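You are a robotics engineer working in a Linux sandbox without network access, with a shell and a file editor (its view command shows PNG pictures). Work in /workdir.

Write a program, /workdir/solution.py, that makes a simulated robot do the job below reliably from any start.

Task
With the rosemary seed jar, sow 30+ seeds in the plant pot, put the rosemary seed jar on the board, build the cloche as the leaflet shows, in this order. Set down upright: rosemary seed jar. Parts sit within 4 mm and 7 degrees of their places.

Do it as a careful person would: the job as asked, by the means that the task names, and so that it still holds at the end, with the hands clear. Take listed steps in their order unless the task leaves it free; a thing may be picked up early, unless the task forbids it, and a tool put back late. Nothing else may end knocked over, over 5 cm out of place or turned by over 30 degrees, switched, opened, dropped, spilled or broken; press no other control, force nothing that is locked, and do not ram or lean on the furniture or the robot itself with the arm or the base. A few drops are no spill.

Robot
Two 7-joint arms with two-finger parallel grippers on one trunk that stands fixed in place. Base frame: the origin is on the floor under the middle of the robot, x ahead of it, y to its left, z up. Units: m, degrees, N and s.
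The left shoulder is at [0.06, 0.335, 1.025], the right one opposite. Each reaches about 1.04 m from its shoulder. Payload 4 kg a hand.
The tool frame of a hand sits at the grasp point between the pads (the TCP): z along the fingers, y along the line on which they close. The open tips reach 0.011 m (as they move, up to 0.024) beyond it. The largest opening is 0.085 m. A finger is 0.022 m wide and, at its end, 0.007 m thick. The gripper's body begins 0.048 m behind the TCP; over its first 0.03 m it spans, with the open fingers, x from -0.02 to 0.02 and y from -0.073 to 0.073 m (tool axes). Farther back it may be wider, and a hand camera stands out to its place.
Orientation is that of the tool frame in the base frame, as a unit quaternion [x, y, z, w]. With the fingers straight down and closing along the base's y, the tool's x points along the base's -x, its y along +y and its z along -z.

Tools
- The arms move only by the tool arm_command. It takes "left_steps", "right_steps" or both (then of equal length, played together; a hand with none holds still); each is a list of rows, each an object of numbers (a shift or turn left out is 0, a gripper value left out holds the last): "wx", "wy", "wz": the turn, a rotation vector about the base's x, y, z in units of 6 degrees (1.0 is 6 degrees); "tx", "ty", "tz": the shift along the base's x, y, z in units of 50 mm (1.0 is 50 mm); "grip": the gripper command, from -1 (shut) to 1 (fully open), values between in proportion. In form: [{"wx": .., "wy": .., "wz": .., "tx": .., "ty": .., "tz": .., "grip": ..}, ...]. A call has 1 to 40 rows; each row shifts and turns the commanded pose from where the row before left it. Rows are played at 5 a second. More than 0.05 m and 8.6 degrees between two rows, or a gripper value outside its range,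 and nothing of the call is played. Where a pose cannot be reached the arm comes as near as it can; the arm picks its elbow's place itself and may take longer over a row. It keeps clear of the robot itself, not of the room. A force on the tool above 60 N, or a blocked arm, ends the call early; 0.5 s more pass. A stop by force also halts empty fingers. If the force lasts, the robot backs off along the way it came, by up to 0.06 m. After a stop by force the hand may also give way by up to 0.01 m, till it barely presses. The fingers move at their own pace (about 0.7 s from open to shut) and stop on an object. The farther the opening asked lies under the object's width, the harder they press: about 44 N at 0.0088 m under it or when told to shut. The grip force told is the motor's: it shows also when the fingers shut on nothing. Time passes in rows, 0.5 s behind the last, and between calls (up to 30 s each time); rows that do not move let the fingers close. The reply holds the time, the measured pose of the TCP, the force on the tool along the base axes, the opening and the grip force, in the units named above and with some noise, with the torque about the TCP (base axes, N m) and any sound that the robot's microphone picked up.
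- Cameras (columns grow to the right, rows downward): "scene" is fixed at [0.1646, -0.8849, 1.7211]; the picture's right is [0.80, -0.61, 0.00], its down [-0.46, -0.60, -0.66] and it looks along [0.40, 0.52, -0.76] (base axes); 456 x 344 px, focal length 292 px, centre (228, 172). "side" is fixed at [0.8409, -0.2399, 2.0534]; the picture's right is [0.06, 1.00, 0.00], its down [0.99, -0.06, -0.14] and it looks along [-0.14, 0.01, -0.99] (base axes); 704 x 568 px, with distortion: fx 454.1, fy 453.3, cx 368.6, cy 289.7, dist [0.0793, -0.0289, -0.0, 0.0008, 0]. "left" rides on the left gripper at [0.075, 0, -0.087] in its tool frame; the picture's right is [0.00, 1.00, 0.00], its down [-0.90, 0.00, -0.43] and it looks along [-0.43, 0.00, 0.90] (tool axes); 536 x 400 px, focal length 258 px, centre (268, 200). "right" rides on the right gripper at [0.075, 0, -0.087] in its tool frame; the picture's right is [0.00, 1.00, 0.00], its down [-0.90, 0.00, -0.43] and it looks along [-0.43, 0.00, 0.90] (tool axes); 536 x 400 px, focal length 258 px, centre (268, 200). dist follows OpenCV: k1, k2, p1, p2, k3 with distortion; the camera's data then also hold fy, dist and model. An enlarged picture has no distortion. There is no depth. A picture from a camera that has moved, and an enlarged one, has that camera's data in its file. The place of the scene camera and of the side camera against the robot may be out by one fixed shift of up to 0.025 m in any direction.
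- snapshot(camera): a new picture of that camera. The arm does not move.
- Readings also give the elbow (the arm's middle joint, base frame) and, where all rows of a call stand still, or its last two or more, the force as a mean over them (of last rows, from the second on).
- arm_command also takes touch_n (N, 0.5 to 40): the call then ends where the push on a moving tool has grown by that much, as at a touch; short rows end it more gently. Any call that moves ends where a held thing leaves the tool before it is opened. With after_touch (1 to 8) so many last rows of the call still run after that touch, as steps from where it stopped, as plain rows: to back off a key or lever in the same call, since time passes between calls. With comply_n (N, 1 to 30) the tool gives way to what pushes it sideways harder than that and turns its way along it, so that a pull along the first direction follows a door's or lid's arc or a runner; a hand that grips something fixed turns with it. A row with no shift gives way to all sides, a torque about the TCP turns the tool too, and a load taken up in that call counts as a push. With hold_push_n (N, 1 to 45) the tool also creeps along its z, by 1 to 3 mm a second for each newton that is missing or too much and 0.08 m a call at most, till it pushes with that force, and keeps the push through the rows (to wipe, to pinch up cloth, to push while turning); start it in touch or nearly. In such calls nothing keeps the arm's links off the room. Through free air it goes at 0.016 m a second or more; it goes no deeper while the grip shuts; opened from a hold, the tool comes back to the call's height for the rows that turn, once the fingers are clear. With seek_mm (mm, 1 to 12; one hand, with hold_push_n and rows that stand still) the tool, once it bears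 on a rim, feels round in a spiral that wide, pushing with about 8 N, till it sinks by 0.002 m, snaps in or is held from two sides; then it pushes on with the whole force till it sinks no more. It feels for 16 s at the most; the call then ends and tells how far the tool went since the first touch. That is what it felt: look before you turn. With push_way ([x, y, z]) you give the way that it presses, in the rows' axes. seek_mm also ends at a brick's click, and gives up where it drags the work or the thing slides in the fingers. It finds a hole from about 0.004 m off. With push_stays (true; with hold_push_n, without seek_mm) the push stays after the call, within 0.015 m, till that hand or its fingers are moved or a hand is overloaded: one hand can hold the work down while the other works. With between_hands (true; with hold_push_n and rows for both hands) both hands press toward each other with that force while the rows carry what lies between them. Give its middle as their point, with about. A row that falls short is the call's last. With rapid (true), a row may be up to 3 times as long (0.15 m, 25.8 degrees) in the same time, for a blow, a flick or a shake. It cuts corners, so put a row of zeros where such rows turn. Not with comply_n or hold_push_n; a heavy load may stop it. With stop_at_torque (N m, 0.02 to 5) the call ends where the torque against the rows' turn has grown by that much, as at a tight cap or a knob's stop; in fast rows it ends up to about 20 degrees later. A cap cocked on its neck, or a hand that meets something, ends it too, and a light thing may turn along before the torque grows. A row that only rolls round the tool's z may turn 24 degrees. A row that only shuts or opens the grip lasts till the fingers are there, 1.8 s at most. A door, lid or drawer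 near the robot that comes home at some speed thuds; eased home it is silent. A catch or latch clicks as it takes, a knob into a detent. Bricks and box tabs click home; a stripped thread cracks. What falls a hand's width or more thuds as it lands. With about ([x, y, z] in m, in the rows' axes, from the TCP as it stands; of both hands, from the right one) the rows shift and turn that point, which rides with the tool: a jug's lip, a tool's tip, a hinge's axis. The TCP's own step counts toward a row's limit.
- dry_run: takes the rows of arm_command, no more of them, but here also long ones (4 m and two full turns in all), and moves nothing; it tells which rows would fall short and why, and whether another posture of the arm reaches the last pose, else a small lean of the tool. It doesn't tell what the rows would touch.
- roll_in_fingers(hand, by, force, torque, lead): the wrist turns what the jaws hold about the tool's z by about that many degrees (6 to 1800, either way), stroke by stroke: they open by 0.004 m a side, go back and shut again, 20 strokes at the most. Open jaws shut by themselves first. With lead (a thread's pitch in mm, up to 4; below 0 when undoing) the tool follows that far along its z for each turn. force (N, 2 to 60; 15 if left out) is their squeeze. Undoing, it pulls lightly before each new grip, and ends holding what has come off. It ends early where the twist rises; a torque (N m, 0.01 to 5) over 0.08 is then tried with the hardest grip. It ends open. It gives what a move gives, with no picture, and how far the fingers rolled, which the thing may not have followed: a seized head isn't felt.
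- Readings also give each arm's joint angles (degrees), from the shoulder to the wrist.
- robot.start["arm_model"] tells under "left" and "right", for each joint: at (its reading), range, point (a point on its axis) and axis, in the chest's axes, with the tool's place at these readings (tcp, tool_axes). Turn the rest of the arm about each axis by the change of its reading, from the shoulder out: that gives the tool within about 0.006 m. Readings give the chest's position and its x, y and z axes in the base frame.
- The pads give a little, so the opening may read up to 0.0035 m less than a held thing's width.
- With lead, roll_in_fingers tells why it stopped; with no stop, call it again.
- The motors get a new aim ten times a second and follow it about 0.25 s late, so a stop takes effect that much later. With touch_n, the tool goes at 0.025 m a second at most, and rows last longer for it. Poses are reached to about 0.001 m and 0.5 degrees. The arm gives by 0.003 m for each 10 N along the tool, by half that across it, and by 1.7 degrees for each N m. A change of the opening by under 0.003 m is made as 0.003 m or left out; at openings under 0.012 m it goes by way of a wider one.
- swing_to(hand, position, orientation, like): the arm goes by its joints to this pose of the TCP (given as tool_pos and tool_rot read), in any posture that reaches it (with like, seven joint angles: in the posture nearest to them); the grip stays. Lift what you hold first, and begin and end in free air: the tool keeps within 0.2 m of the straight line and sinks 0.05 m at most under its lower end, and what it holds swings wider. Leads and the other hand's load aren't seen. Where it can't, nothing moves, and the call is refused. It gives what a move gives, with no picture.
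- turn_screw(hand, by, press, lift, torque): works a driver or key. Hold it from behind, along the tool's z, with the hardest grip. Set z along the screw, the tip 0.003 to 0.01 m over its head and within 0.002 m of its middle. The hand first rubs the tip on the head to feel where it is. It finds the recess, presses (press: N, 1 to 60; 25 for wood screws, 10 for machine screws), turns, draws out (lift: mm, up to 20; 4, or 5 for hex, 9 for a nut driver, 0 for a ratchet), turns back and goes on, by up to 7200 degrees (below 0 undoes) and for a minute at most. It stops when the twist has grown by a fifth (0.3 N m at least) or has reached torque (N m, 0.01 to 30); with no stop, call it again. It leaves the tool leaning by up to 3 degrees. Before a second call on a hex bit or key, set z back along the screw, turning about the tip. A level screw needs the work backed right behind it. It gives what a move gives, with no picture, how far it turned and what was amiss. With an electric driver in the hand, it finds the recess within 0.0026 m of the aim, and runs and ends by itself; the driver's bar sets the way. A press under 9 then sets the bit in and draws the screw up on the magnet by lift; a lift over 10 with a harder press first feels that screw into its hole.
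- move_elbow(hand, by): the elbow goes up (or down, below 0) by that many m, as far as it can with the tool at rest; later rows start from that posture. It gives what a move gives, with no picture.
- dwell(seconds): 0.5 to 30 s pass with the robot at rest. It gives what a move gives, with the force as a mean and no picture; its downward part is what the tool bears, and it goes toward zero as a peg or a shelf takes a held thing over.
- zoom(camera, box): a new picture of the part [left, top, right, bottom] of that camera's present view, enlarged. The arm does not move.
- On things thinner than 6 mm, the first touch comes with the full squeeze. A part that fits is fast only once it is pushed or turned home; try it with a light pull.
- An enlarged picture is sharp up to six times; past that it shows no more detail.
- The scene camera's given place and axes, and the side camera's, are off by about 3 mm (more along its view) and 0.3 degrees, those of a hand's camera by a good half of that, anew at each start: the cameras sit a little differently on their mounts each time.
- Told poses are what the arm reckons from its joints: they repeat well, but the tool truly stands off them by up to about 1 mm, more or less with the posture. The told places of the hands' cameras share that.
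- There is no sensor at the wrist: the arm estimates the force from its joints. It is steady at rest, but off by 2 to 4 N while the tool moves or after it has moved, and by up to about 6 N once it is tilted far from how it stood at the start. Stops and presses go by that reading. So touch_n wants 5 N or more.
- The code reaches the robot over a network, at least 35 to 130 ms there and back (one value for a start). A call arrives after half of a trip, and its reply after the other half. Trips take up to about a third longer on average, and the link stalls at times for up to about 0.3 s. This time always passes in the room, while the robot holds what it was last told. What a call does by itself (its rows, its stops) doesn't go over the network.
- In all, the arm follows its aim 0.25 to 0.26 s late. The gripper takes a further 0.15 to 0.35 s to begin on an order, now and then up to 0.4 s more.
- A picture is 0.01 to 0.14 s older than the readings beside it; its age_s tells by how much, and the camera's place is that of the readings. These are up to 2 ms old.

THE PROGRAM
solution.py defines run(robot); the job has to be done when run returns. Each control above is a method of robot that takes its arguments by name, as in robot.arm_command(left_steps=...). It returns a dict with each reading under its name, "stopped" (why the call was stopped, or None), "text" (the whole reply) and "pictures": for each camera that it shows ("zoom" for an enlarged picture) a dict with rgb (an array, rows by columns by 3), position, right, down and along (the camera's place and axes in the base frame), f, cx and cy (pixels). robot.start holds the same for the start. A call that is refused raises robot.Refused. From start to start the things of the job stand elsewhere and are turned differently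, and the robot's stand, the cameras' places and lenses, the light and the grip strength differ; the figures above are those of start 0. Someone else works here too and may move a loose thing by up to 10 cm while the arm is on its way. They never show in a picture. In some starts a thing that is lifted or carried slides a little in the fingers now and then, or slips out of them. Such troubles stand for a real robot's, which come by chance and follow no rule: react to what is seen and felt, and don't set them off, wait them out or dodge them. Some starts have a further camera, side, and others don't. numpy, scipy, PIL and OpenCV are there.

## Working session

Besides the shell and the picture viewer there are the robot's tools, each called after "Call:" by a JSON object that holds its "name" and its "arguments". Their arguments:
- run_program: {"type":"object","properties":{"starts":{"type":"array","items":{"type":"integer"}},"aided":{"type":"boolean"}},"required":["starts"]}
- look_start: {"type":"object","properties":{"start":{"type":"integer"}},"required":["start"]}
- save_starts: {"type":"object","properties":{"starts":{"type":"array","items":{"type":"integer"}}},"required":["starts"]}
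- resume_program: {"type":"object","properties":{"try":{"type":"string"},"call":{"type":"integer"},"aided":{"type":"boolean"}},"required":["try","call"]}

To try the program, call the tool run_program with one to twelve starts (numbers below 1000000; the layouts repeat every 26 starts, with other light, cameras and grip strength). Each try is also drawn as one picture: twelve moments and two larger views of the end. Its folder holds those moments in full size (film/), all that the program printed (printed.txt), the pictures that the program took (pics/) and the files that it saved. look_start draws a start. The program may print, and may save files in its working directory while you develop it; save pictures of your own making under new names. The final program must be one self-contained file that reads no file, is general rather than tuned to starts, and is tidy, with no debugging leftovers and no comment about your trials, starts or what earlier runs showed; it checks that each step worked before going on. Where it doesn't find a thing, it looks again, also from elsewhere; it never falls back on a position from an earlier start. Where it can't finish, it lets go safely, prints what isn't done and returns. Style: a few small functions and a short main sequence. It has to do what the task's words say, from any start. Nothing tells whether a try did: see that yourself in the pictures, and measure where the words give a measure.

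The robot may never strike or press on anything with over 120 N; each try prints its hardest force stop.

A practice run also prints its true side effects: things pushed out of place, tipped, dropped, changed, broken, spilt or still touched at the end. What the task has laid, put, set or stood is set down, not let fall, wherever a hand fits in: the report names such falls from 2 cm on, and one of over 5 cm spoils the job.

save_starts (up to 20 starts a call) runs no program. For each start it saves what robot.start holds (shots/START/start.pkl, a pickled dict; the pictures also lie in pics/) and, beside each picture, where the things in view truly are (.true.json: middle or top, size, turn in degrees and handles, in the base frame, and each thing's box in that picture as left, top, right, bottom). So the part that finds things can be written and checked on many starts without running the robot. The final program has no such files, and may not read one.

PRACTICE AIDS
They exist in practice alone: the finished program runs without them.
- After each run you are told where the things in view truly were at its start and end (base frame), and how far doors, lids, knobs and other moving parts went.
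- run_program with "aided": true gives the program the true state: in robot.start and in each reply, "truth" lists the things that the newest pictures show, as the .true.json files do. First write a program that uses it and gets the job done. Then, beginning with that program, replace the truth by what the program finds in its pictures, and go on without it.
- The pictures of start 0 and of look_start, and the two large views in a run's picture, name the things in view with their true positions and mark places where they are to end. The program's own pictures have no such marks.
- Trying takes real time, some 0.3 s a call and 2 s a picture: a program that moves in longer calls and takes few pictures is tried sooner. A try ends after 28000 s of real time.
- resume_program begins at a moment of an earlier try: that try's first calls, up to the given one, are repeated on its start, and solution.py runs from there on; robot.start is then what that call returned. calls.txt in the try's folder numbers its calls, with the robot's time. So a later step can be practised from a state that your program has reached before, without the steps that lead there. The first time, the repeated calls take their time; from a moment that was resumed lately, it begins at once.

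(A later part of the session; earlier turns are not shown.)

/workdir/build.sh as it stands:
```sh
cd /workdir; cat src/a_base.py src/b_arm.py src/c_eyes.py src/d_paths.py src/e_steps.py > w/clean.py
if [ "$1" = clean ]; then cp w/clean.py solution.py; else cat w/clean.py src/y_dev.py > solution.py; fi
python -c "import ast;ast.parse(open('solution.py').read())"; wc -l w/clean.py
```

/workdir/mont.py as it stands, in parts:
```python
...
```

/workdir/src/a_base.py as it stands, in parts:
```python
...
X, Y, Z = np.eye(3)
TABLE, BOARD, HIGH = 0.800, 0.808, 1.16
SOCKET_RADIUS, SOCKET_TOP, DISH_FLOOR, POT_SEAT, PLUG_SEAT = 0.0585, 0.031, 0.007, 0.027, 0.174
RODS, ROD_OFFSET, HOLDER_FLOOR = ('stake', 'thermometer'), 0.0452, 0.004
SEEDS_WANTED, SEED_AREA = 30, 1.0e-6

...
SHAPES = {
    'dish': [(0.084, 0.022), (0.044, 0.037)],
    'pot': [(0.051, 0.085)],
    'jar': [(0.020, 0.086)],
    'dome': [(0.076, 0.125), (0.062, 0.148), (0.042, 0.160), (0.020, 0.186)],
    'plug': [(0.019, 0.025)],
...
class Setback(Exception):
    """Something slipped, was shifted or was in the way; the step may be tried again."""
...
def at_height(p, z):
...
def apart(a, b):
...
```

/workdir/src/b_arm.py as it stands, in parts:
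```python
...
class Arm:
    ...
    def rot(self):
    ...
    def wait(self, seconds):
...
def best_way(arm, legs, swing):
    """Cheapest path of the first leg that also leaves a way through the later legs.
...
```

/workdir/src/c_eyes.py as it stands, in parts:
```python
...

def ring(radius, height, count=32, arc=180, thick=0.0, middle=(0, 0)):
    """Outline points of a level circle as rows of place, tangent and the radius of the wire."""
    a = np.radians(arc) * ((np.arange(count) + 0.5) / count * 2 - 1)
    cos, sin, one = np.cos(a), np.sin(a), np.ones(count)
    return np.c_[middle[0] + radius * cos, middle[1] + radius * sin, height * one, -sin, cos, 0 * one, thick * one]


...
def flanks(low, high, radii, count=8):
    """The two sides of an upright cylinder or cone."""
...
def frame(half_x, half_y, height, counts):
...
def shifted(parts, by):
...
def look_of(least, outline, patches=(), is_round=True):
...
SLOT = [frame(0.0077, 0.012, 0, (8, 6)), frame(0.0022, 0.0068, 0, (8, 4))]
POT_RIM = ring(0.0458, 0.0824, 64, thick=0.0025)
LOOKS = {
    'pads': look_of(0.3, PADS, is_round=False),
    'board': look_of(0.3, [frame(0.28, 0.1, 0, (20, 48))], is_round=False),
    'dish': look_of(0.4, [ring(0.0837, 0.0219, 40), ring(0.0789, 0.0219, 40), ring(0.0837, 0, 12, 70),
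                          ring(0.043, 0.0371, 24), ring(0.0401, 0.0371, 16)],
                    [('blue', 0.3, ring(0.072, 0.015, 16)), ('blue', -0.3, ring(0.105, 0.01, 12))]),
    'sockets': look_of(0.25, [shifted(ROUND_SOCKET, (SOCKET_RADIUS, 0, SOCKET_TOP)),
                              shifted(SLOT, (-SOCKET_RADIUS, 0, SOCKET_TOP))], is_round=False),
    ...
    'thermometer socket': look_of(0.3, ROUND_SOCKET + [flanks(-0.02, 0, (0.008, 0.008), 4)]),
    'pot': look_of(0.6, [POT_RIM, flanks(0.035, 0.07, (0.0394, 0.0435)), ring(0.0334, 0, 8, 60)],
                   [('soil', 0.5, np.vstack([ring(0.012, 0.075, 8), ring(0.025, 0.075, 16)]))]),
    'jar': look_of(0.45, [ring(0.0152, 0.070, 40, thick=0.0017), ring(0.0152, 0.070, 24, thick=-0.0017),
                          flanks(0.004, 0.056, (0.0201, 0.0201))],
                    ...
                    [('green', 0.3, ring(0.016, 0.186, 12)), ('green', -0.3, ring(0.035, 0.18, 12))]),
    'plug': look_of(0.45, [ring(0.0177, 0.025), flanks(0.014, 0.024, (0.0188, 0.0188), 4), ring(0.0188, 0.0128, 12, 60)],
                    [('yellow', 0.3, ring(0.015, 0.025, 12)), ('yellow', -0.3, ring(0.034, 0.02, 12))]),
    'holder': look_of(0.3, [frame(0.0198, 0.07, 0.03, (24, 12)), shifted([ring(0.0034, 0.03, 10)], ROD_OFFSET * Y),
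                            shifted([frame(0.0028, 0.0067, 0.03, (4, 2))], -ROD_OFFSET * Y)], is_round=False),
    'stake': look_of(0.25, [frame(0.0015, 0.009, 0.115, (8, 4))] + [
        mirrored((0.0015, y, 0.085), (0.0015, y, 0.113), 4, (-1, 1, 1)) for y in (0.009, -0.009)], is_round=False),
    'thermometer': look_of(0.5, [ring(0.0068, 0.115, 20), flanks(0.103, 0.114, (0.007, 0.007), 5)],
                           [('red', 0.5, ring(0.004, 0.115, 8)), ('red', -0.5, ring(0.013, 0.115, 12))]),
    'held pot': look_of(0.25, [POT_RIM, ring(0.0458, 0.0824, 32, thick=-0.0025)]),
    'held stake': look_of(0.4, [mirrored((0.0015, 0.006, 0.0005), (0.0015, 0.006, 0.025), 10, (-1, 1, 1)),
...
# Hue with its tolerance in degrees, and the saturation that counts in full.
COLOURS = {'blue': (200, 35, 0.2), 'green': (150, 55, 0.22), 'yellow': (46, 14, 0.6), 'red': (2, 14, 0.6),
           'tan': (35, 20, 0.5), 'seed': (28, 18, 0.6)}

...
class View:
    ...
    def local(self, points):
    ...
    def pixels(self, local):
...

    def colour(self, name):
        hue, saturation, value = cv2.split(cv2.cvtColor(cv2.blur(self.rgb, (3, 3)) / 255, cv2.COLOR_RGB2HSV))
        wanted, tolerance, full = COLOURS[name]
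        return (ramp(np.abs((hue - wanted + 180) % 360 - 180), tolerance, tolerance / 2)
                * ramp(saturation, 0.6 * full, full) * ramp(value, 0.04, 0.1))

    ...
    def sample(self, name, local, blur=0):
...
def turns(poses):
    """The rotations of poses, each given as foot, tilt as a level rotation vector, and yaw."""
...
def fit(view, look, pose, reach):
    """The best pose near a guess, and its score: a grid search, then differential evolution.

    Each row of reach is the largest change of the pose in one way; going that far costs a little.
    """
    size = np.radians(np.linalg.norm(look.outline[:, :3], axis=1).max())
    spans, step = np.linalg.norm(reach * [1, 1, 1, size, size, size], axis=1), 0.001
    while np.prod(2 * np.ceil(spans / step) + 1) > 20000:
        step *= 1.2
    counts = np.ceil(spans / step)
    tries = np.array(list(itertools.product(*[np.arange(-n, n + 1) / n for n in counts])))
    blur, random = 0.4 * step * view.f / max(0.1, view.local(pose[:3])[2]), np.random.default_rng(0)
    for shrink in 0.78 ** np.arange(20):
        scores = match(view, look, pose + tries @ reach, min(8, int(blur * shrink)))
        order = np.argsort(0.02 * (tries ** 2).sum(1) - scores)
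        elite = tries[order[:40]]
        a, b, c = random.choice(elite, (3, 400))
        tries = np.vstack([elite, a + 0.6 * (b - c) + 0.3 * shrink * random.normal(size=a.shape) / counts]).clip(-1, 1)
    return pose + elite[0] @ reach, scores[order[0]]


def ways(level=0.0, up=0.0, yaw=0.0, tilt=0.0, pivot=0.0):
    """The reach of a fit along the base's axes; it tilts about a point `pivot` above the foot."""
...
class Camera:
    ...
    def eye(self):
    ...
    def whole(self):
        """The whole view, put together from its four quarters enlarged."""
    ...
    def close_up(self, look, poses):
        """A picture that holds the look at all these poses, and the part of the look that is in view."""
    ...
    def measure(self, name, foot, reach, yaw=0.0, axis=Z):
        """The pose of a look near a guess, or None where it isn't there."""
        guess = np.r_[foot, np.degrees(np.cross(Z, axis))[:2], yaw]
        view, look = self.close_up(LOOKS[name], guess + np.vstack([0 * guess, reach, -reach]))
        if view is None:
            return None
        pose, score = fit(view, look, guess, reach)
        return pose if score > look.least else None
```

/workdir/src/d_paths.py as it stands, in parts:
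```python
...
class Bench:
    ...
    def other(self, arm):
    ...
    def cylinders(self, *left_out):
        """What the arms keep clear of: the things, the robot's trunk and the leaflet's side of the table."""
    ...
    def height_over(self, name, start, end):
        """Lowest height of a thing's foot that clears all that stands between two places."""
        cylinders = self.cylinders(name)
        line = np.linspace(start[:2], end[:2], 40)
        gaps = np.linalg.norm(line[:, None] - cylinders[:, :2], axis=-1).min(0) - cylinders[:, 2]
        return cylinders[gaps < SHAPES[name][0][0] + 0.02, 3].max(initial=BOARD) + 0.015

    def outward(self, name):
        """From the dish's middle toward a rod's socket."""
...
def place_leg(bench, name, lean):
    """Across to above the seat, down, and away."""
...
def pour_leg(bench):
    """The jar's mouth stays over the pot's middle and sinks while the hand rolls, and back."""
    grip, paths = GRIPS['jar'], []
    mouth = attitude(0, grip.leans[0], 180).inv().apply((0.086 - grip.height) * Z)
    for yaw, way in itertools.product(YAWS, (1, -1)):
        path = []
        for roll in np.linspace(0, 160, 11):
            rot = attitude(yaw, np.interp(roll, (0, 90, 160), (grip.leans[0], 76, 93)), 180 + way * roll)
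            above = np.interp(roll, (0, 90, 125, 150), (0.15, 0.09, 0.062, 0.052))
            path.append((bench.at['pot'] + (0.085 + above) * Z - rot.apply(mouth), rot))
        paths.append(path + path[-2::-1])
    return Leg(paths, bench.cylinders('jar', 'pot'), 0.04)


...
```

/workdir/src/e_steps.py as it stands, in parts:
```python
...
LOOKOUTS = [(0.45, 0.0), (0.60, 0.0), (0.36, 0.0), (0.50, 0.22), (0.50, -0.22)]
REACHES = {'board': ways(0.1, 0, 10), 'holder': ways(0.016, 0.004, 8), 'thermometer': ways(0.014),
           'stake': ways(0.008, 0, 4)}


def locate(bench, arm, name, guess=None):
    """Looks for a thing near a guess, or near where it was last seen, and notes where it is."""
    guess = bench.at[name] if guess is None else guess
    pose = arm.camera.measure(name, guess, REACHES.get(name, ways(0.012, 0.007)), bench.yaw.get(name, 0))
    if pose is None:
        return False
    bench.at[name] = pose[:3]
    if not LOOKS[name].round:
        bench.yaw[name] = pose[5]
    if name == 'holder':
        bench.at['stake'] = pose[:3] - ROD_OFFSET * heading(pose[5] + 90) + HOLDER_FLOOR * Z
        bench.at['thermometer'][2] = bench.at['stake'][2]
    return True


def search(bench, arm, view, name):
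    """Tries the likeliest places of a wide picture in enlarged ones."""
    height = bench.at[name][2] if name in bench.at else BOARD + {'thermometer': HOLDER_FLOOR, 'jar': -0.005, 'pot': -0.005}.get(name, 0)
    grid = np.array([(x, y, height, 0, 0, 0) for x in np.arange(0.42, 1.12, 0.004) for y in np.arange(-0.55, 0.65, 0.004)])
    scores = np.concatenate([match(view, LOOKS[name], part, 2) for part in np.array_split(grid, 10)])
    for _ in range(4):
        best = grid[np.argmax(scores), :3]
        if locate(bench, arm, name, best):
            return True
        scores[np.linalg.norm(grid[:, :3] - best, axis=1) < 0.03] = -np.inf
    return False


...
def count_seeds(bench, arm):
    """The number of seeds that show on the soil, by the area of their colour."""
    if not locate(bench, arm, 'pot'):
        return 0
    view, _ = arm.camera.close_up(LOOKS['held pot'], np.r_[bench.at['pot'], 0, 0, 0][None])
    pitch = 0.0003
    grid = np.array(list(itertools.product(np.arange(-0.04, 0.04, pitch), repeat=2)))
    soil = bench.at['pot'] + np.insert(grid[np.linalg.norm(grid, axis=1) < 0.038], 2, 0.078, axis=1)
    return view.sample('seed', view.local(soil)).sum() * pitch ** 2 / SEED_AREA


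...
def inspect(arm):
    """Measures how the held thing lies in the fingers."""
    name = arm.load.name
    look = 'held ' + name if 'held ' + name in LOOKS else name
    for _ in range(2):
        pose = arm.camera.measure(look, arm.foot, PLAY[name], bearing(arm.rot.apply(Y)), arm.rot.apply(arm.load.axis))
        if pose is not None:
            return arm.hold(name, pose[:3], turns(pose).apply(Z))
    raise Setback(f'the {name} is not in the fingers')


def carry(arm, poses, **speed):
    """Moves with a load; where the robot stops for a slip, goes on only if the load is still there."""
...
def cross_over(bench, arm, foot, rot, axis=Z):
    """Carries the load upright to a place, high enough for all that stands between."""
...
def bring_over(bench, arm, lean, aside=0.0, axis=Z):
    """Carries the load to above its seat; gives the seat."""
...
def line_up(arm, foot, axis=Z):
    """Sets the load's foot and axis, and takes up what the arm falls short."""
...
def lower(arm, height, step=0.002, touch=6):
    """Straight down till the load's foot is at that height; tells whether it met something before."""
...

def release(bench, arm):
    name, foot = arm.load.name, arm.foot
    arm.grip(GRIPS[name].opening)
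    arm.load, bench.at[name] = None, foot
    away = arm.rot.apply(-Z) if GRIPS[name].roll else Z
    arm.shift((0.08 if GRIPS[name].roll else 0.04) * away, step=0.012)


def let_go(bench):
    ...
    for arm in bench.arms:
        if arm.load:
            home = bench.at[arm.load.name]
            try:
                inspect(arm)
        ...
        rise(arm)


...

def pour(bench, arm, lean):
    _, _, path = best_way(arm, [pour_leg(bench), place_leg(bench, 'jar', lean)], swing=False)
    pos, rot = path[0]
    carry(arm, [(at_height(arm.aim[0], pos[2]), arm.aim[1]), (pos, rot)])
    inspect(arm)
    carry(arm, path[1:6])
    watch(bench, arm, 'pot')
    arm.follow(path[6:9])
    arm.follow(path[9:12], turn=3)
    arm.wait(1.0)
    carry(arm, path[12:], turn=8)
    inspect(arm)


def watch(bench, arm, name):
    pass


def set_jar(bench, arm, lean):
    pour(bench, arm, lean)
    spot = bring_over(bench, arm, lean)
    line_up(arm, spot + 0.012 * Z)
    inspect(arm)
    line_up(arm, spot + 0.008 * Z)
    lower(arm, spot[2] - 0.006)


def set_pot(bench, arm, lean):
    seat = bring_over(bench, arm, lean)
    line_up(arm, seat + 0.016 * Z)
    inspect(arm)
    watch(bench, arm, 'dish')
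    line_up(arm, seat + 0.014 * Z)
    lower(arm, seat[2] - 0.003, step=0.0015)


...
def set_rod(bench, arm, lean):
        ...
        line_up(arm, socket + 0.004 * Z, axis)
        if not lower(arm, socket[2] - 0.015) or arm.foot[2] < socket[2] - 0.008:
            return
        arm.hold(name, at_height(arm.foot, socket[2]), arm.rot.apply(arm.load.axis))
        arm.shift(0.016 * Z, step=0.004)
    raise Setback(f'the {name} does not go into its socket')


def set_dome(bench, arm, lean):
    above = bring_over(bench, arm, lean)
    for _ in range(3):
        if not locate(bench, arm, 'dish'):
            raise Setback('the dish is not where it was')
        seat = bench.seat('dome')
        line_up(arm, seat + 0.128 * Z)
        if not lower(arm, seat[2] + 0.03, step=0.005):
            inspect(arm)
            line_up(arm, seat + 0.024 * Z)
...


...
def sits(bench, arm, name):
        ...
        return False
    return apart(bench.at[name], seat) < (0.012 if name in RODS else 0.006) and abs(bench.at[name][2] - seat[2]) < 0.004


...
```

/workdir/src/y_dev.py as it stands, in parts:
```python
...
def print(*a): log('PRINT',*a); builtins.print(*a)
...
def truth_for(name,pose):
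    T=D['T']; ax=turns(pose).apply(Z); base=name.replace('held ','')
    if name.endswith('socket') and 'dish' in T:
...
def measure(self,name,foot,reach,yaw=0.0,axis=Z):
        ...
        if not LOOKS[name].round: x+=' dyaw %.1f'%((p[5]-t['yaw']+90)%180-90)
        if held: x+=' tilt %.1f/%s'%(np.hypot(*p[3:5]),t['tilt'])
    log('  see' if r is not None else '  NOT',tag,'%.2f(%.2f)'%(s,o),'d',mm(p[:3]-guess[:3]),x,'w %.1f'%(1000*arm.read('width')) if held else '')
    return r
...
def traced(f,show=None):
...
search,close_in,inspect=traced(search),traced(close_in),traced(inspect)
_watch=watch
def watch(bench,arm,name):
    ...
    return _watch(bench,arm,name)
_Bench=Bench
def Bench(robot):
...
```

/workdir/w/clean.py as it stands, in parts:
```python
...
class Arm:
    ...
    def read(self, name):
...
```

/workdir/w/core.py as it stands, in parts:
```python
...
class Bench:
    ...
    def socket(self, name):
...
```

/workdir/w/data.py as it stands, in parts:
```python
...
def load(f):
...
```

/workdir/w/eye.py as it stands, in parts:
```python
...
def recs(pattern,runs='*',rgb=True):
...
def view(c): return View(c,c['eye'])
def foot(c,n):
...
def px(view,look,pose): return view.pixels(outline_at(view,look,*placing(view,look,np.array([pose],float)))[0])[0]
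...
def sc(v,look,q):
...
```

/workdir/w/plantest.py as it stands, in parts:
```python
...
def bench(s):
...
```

View /workdir/w/o.png

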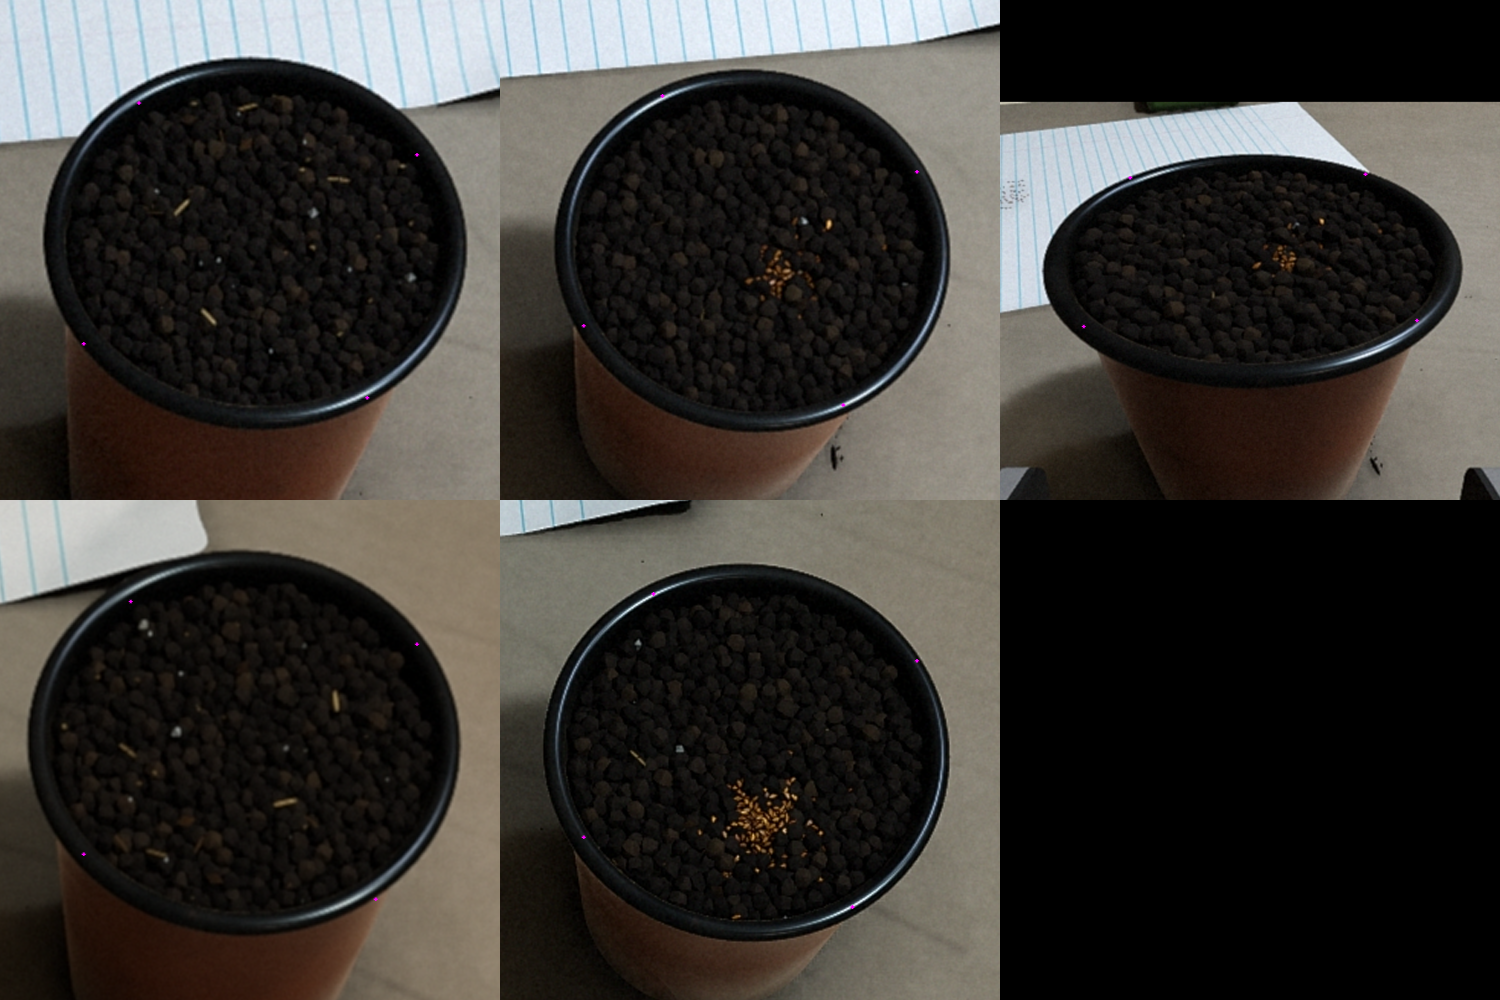

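```bash
cd /workdir; cat > w/t8.py <<'E'
exec(open('/workdir/w/eye.py').read())
ims=[]
R=[c for c in recs('pot','019*') if c['ctx'] in('count_seeds','search','watch_own')]
for c in R:
    v=view(c); p=foot(c,'pot') if 'pot' in c['truth'] else c['pose']
    if c['truth']['pot']['tilt']>5: continue
    pitch=0.0003
    grid = np.array(list(itertools.product(np.arange(-0.04, 0.04, pitch), repeat=2)))
    soil = p[:3] + np.insert(grid[np.linalg.norm(grid, axis=1) < 0.038], 2, 0.078, axis=1)
    at=v.pixels(v.local(soil))
    rgb=np.stack([map_coordinates(v.rgb[...,k],[at[:,1],at[:,0]],order=1) for k in range(3)],1)
    warm=rgb[:,0]-rgb[:,2]; med=np.median(rgb.mean(1))
    print(c['tag'],c['ctx'],'med %.0f'%med,[int(((warm-np.median(warm))>k*med).sum()*0.09) for k in (0.8,1.0,1.25,1.5,2,2.5)], 'rg',[int((((rgb[:,0]-rgb[:,1])-np.median(rgb[:,0]-rgb[:,1]))>k*med).sum()*0.09) for k in (0.4,0.5,0.6,0.8,1.0)])
E
python w/t8.py; ls runs/019_start0 | grep -v '^[0-9][0-9][0-9]_'; python - <<'E'
import pickle
c=pickle.load(open('/workdir/runs/019_start0/024_pot.pkl','rb')); print(c['truth'])
E
```

```text
019_s0/010_pot search med 15 [78, 38, 26, 16, 6, 0] rg [74, 27, 12, 1, 0]
019_s0/018_pot watch_own med 13 [108, 54, 26, 19, 9, 5] rg [78, 30, 11, 2, 0]
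019_s0/024_pot count_seeds med 16 [133, 99, 81, 68, 43, 26] rg [143, 110, 95, 72, 53]
019_s21/010_pot search med 13 [143, 73, 43, 31, 14, 9] rg [138, 69, 36, 13, 5]
019_s21/018_pot watch_own med 10 [203, 128, 68, 39, 25, 18] rg [225, 136, 81, 25, 15]
019_s21/024_pot count_seeds med 13 [311, 259, 230, 210, 175, 141] rg [323, 273, 248, 216, 191]
calls.txt
film
film.png
log.txt
pics
printed.txt
solution.py
{'jar': {'name': 'rosemary seed jar', 'centre': [0.601, 0.033, 0.851], 'size': [0.04, 0.04, 0.086], 'yaw': -99.0, 'tilt': 0, 'foot_top_z': [0.808, 0.894]}, 'pot': {'name': 'plant pot', 'centre': [0.924, -0.106, 0.846], 'size': [0.101, 0.101, 0.085], 'yaw': 79.0, 'tilt': 0, 'foot_top_z': [0.803, 0.888]}, 'dish': {'name': 'cloche dish', 'centre': [0.656, -0.09, 0.826], 'size': [0.168, 0.168, 0.037], 'yaw': -92.0, 'tilt': 0, 'foot_top_z': [0.808, 0.845]}, 'stake': {'name': 'plant stake', 'centre': [0.618, 0.144, 0.869], 'size': [0.003, 0.018, 0.115], 'yaw': -92.0, 'tilt': 2, 'foot_top_z': [0.812, 0.927]}, 'thermometer': {'name': 'stem thermometer', 'centre': [0.711, 0.146, 0.869], 'size': [0.014, 0.014, 0.115], 'yaw': -92.0, 'tilt': 4, 'foot_top_z': [0.811, 0.927]}, 'dome': {'name': 'clear dome', 'centre': [0.65, -0.285, 0.901], 'size': [0.152, 0.152, 0.186], 'yaw': -92.0, 'tilt': 0, 'foot_top_z': [0.808, 0.994]}, 'plug': {'name': 'vent plug', 'centre': [0.711, 0.058, 0.82], 'size': [0.038, 0.038, 0.025], 'yaw': -92.0, 'tilt': 0, 'foot_top_z': [0.808, 0.833]}}
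```

```bash
cd /workdir; cp -r src w/src_019; python - <<'E'
import re
def sub(f,a,b,n=1):
    s=open(f).read(); assert s.count(a)>=1,(f,a); open(f,'w').write(s.replace(a,b) if n==0 else s.replace(a,b,n))
A,B,C,Dd,E,Yd=['src/'+x for x in 'a_base.py b_arm.py c_eyes.py d_paths.py e_steps.py y_dev.py'.split()]
sub(A,"TABLE, BOARD, HIGH = 0.800, 0.808, 1.16","MAT, BOARD, JAR_ALOFT, HIGH = 0.803, 0.808, 1.012, 1.16")
sub(A,"SEEDS_WANTED, SEED_AREA = 30, 1.0e-6","SEEDS_WANTED, SEED_AREA = 30, 1.3e-6")
# looks
sub(C,'''def ring(radius, height, count=32, arc=180, thick=0.0, middle=(0, 0)):
    """Outline points of a level circle as rows of place, tangent and the radius of the wire."""
    a = np.radians(arc) * ((np.arange(count) + 0.5) / count * 2 - 1)
    cos, sin, one = np.cos(a), np.sin(a), np.ones(count)
    return np.c_[middle[0] + radius * cos, middle[1] + radius * sin, height * one, -sin, cos, 0 * one, thick * one]
''','''def ring(radius, height, count=32, arc=180, thick=0.0, squash=1.0):
    """Outline points of a level circle as rows of place, tangent and the radius of the wire."""
    a = np.radians(arc) * ((np.arange(count) + 0.5) / count * 2 - 1)
    cos, sin, one = np.cos(a), np.sin(a), np.ones(count)
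    return np.c_[squash * radius * cos, radius * sin, height * one, -squash * sin, cos, 0 * one, thick * one]
''')
sub(C,"POT_RIM = ring(0.0458, 0.0824, 64, thick=0.0025)\n","DISH_RIM = [ring(0.0837, 0.0219, 40), ring(0.0789, 0.0219, 40), ring(0.0837, 0, 12, 70)]\n")
sub(C,"""    'dish': look_of(0.4, [ring(0.0837, 0.0219, 40), ring(0.0789, 0.0219, 40), ring(0.0837, 0, 12, 70),
                          ring(0.043, 0.0371, 24), ring(0.0401, 0.0371, 16)],
                    [('blue', 0.3, ring(0.072, 0.015, 16)), ('blue', -0.3, ring(0.105, 0.01, 12))]),
""","""    'dish': look_of(0.45, DISH_RIM, [('blue', 0.3, ring(0.072, 0.015, 16)), ('blue', -0.3, ring(0.105, 0.01, 12))]),
    'dish under glass': look_of(0.22, DISH_RIM),
""")
sub(C,"""    'pot': look_of(0.6, [POT_RIM, flanks(0.035, 0.07, (0.0394, 0.0435)), ring(0.0334, 0, 8, 60)],
                   [('soil', 0.5,""","""    'pot': look_of(0.85, [ring(0.0476, 0.0819, 64, thick=0.002)],
                   [('soil', 0.5,""")
sub(C,"""    'held pot': look_of(0.25, [POT_RIM, ring(0.0458, 0.0824, 32, thick=-0.0025)]),""","""    'held pot': look_of(0.35, [ring(0.0476, 0.0819, 64, thick=0.002, squash=0.94)], is_round=False),""")
sub(C,"""[frame(0.0198, 0.07, 0.03, (24, 12)), shifted([ring(0.0034, 0.03, 10)], ROD_OFFSET * Y),
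                            shifted([frame(0.0028, 0.0067, 0.03, (4, 2))], -ROD_OFFSET * Y)]""","""[frame(0.0198, 0.07, 0.029, (24, 12)), shifted([ring(0.0034, 0.029, 10)], ROD_OFFSET * Y),
                            shifted([frame(0.0028, 0.0067, 0.029, (4, 2))], -ROD_OFFSET * Y)]""")
sub(C,"""    'thermometer': look_of(0.5,""","""    'thermometer': look_of(0.65,""")
sub(C,"""    'plug': look_of(0.45,""","""    'plug': look_of(0.55,""")
sub(C,"""    'jar': look_of(0.45,""","""    'jar': look_of(0.55,""")
sub(C,"""'red': (2, 14, 0.6),
           'tan': (35, 20, 0.5), 'seed': (28, 18, 0.6)}""","""'red': (2, 14, 0.6),
           'tan': (35, 20, 0.5)}""")
sub(C,"blur, random = 0.4 * step","blur, random = 0.1 * step")
sub(C,"0.78 ** np.arange(20)","0.85 ** np.arange(30)")
sub(C,"min(8, int(blur * shrink))","min(2, int(blur * shrink))")
sub(C,"order[:40]","order[:80]"); sub(C,"(3, 400)","(3, 800)")
sub(C,"""        guess = np.r_[foot, np.degrees(np.cross(Z, axis))[:2], yaw]
""","""        guess = np.r_[foot, Rot.align_vectors([axis], [Z])[0].as_rotvec(degrees=True)[:2], yaw]
""")
sub(C,"""    def colour(self, name):""",'''    def redness(self):
        return self.rgb[..., 0] - self.rgb[..., 1]

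    def grey(self):
        return self.rgb.mean(2)

    def colour(self, name):''')
# paths
sub(Dd,"""        return cylinders[gaps < SHAPES[name][0][0] + 0.02, 3].max(initial=BOARD) + 0.015""","""        height = cylinders[gaps < SHAPES[name][0][0] + 0.02, 3].max(initial=BOARD) + 0.015
        return max(height, JAR_ALOFT) if name == 'jar' else height""")
sub(Dd,"""            above = np.interp(roll, (0, 90, 125, 150), (0.15, 0.09, 0.062, 0.052))
            path.append((bench.at['pot'] + (0.085 + above) * Z - rot.apply(mouth), rot))""","""            height = np.interp(roll, (0, 90, 125, 150), (JAR_ALOFT + 0.086 - MAT, 0.175, 0.147, 0.137))
            path.append((bench.at['pot'] + height * Z - rot.apply(mouth), rot))""")
# steps
sub(E,"""REACHES = {'board': ways(0.1, 0, 10), 'holder': ways(0.016, 0.004, 8), 'thermometer': ways(0.014),
           'stake': ways(0.008, 0, 4)}
""","""
# How far from its guess a thing is looked for: level, in height (from near only) and in yaw.
REACHES = {'board': (0.1, 0, 10), 'holder': (0.016, 0.004, 8), 'dish': (0.012, 0, 0), 'thermometer': (0.016, 0, 0),
           'stake': (0.008, 0, 4)}
""")
sub(E,"""def locate(bench, arm, name, guess=None):""","""def locate(bench, arm, name, guess=None, look=None):""")
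sub(E,"""    pose = arm.camera.measure(name, guess, REACHES.get(name, ways(0.012, 0.007)), bench.yaw.get(name, 0))
""","""    level, up, yaw = REACHES.get(name, (0.012, 0.005, 0))
    near = np.linalg.norm(guess - arm.camera.eye) < 0.36
    pose = arm.camera.measure(look or name, guess, ways(level, up * near, yaw), bench.yaw.get(name, 0))
""")
sub(E,"""        bench.at['thermometer'][2] = bench.at['stake'][2]
""","""        bench.at['thermometer'][2], bench.at['dish'][2] = bench.at['stake'][2], pose[2]
""")
sub(E,"""    height = bench.at[name][2] if name in bench.at else BOARD + {'thermometer': HOLDER_FLOOR, 'jar': -0.005, 'pot': -0.005}.get(name, 0)
    grid = np.array([(x, y, height, 0, 0, 0) for x in np.arange(0.42, 1.12, 0.004) for y in np.arange(-0.55, 0.65, 0.004)])
""","""    height = bench.at[name][2] if name in bench.at else FIRST_HEIGHTS.get(name, BOARD)
    grid = np.array([(x, y, height, 0, 0, 0) for x in np.arange(0.42, 1.12, 0.004)
                     for y in np.arange(-0.55, 0.65, 0.004)])
""")
sub(E,"""
# How far from its guess""","""FIRST_HEIGHTS = {'thermometer': BOARD + HOLDER_FLOOR, 'jar': MAT, 'pot': MAT}

# How far from its guess""")
sub(E,"""        if pose is None:
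            return False
        bench.yaw['dish'] = pose[5]
    return True
""","""        if pose is not None:
            bench.yaw['dish'] = pose[5]
    return name != 'dish' or name in bench.yaw
""")
sub(E,"""    view, _ = arm.camera.close_up(LOOKS['held pot'], np.r_[bench.at['pot'], 0, 0, 0][None])
""","""    view, _ = arm.camera.close_up(LOOKS['pot'], np.r_[bench.at['pot'], 0, 0, 0][None])
""")
sub(E,"""    return view.sample('seed', view.local(soil)).sum() * pitch ** 2 / SEED_AREA
""","""    redness, grey = (view.sample(layer, view.local(soil)) for layer in ('redness', 'grey'))
    return (redness - np.median(redness) > 0.8 * np.median(grey)).sum() * pitch ** 2 / SEED_AREA
""")
sub(E,"""            release(bench, arm)
            bench.at = dict(bench.at)
""","""            release(bench, arm)
            bench.at[name] = home
""")
sub(E,"""            home = bench.at[arm.load.name]
""","""            name, home = arm.load.name, bench.at[arm.load.name]
""")
s=open(E).read()
a=s.index('def pour(bench'); b=s.index('def set_jar')
s=s[:a]+'''def pour(bench, arm, lean):
    """Empties the jar over the pot's middle, after a last look at the pot with the jar on its side."""
    _, _, path = best_way(arm, [pour_leg(bench), place_leg(bench, 'jar', lean)], swing=False)
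    cross_over(bench, arm, at_height(bench.at['pot'], JAR_ALOFT), path[0][1])
    carry(arm, path[1:6])
    planned = bench.at['pot']
    if not locate(bench, arm, 'pot'):
        carry(arm, path[4::-1])
        raise Setback('the pot is not where it was')
    path = [(pos + bench.at['pot'] - planned, rot) for pos, rot in path]
    carry(arm, path[6:9])
    carry(arm, path[9:12], turn=3)
    arm.wait(1.0)
    carry(arm, path[12:], turn=8)
    inspect(arm)


def watch(bench, arm, name):
    """Asks the parked hand's camera whether a thing that the load hides has been moved."""
    before, watcher = bench.at[name], bench.other(arm)
    seen = locate(bench, watcher, name) or search(bench, watcher, watcher.camera.whole(), name)
    if seen and apart(bench.at[name], before) > 0.008:
        raise Setback(f'the {name} was moved')
    bench.at[name] = before


def settle(arm, height, step=0.002):
    """Sets the load down, and sees that it came as low as its seat."""
    lower(arm, height - 0.005, step)
    inspect(arm)
    if arm.foot[2] > height + 0.005:
        raise Setback(f'the {arm.load.name} came to rest too high')


'''+s[b:]
open(E,'w').write(s)
sub(E,"    lower(arm, spot[2] - 0.006)\n","    settle(arm, spot[2])\n")
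sub(E,"""    line_up(arm, seat + 0.016 * Z)
    inspect(arm)
    watch(bench, arm, 'dish')
    line_up(arm, seat + 0.014 * Z)
    lower(arm, seat[2] - 0.003, step=0.0015)
""","""    line_up(arm, seat + 0.018 * Z)
    watch(bench, arm, 'dish')
    inspect(arm)
    line_up(arm, seat + 0.014 * Z)
    settle(arm, seat[2], step=0.0015)
""")
sub(E,"""        if not lower(arm, socket[2] - 0.015) or arm.foot[2] < socket[2] - 0.008:
            return
""","""        if not lower(arm, socket[2] - 0.015) or arm.foot[2] < socket[2] - 0.008:
            if name == 'thermometer':
                line_up(arm, arm.foot + 0.001 * out, Z - 0.025 * out)
            return
""")
sub(E,"""    above = bring_over(bench, arm, lean)
    for _ in range(3):
        if not locate(bench, arm, 'dish'):
            raise Setback('the dish is not where it was')
        seat = bench.seat('dome')
        line_up(arm, seat + 0.128 * Z)
        if not lower(arm, seat[2] + 0.03, step=0.005):
""",'''    """The dome passes the rods' tops midway between them, as they may lean, and is centred below them."""
    out = bench.outward('thermometer')
    aside = out * (0.0025 + out @ ((bench.at['stake'] + bench.at['thermometer']) / 2 - bench.at['dish']))
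    bring_over(bench, arm, lean)
    for _ in range(3):
        if not locate(bench, arm, 'dish', look='dish under glass'):
            raise Setback('the dish is not where it was')
        seat = bench.seat('dome')
        line_up(arm, seat + aside + 0.128 * Z)
        if not lower(arm, seat[2] + 0.03, step=0.005):
''')
sub(E,"(0.012 if name in RODS else 0.006)","(0.014 if name in RODS else 0.006)")
# dev hooks
s=open(Yd).read()
a=s.index('_watch=watch'); b=s.index('_Bench=Bench')
s=s[:a]+"watch=traced(watch)\n"+s[b:]
s=s.replace("base=name.replace('held ','')","base=name.replace('held ','').replace(' under glass','')")
open(Yd,'w').write(s)
E
sh build.sh; cat > w/t9.py <<'E'
exec(open('/workdir/w/eye.py').read())
import collections
pat=sys.argv[1] if len(sys.argv)>1 else '*'; runs=sys.argv[2] if len(sys.argv)>2 else '019*'
for c in recs(pat,runs):
    if c['name']=='whole': continue
    v=view(c); look=LOOKS[c['name']]; base=c['name'].replace('held ','').replace(' under glass','')
    g=c['guess'].copy()
    u=px(v,look,g); ins=((u>0)&(u<v.rgb.shape[1::-1])).all(1); look=look._replace(outline=look.outline[ins])
    p,s=fit(v,look,g,c['reach']); t=c['truth'].get(base)
    e=None
    if t: 
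        h=(t['foot_top_z'][1]-t['foot_top_z'][0])/2; e=1000*np.r_[(p[:3]+h*turns(p).apply(Z)-t['centre'])[:2],p[2]-t['foot_top_z'][0]]
    print(c['tag'],c['ctx'],'%.2f(%.2f)'%(s,sc(v,look,p)),e, 'tilt %.1f/%s'%(np.hypot(*p[3:5]),t and t['tilt']))
E
python w/t9.py '*pot' '019_start0'; python w/t9.py 'dish' '019_start0';  python w/t9.py 'holder' '019_start0'
```

```text
1055 w/clean.py
019_s0/010_pot search 1.38(0.88) [-0.   -0.35  2.17] tilt 0.0/0
019_s0/018_pot watch_own 1.24(0.82) [ 5.95 -0.01 -9.01] tilt 0.0/0
019_s0/019_pot watch 0.99(0.49) [ 4.8  -3.36 -1.01] tilt 0.0/0
019_s0/024_pot count_seeds 1.37(0.87) [-0.01 -0.09 -0.05] tilt 0.0/0
019_s0/025_pot close_in 1.35(0.85) [-0.02 -1.07 -0.36] tilt 0.0/0
019_s0/026_pot close_in 1.11(0.61) [ 5.64 -0.32 -3.48] tilt 0.0/0
019_s0/027_pot close_in 1.33(0.83) [-0.35 -0.77 -1.62] tilt 0.0/0
019_s0/028_pot close_in 1.32(0.82) [-0.12 -0.73 -1.35] tilt 0.0/0
019_s0/029_pot close_in 1.26(0.76) [ 0.1  -0.53 -0.78] tilt 0.0/0
019_s0/030_held-pot inspect 0.81(0.81) [-0.59 -0.69 -1.02] tilt 0.2/0
019_s0/031_held-pot inspect 0.80(0.80) [ 0.53 -1.01  2.26] tilt 2.8/3
019_s0/032_held-pot inspect 0.80(0.80) [ 0.28 -0.98  1.21] tilt 3.2/3
019_s0/035_pot sits 1.34(0.84) [ 0.73 -0.65 -0.93] tilt 0.0/0
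019_s0/002_dish search 0.97(0.75) [ 0.43 -0.24  2.48] tilt 0.0/0
019_s0/033_dish watch_own 0.14(0.14) [1.96 9.07 3.83] tilt 0.0/0
019_s0/034_dish watch 0.64(0.50) [ 1.1  -0.46  1.13] tilt 0.0/0
019_s0/063_dish None 0.41(0.41) [-0.63  0.51  1.64] tilt 0.0/0
019_s0/067_dish search 0.75(0.56) [-0.51  1.18  1.53] tilt 0.0/0
019_s0/071_dish search 0.86(0.66) [0.81 1.63 0.99] tilt 0.0/0
019_s0/079_dish None 0.41(0.40) [-0.49  0.41  0.91] tilt 0.0/0
019_s0/083_dish search 0.75(0.56) [-0.3   1.21  1.57] tilt 0.0/0
019_s0/092_dish None 0.38(0.38) [-0.46  0.38  0.94] tilt 0.0/0
019_s0/096_dish search 0.74(0.56) [-0.66  1.39  2.03] tilt 0.0/0
019_s0/100_dish search 0.85(0.65) [0.72 1.5  1.26] tilt 0.0/0
019_s0/108_dish None 0.40(0.39) [-0.49  0.45  0.94] tilt 0.0/0
019_s0/112_dish search 0.76(0.57) [-0.29  1.52  1.95] tilt 0.0/0
019_s0/006_holder None 0.54(0.54) None tilt 0.0/None
019_s0/036_holder close_in 0.62(0.62) [ 0.72  0.42 -0.54] tilt 0.0/0
019_s0/037_holder close_in 0.62(0.62) [ 0.72 -0.34 -0.17] tilt 0.0/0
019_s0/038_holder close_in 0.61(0.61) [ 0.77 -0.51 -0.24] tilt 0.0/0
019_s0/039_holder close_in 0.61(0.61) [ 1.04 -0.08 -0.92] tilt 0.0/0
```

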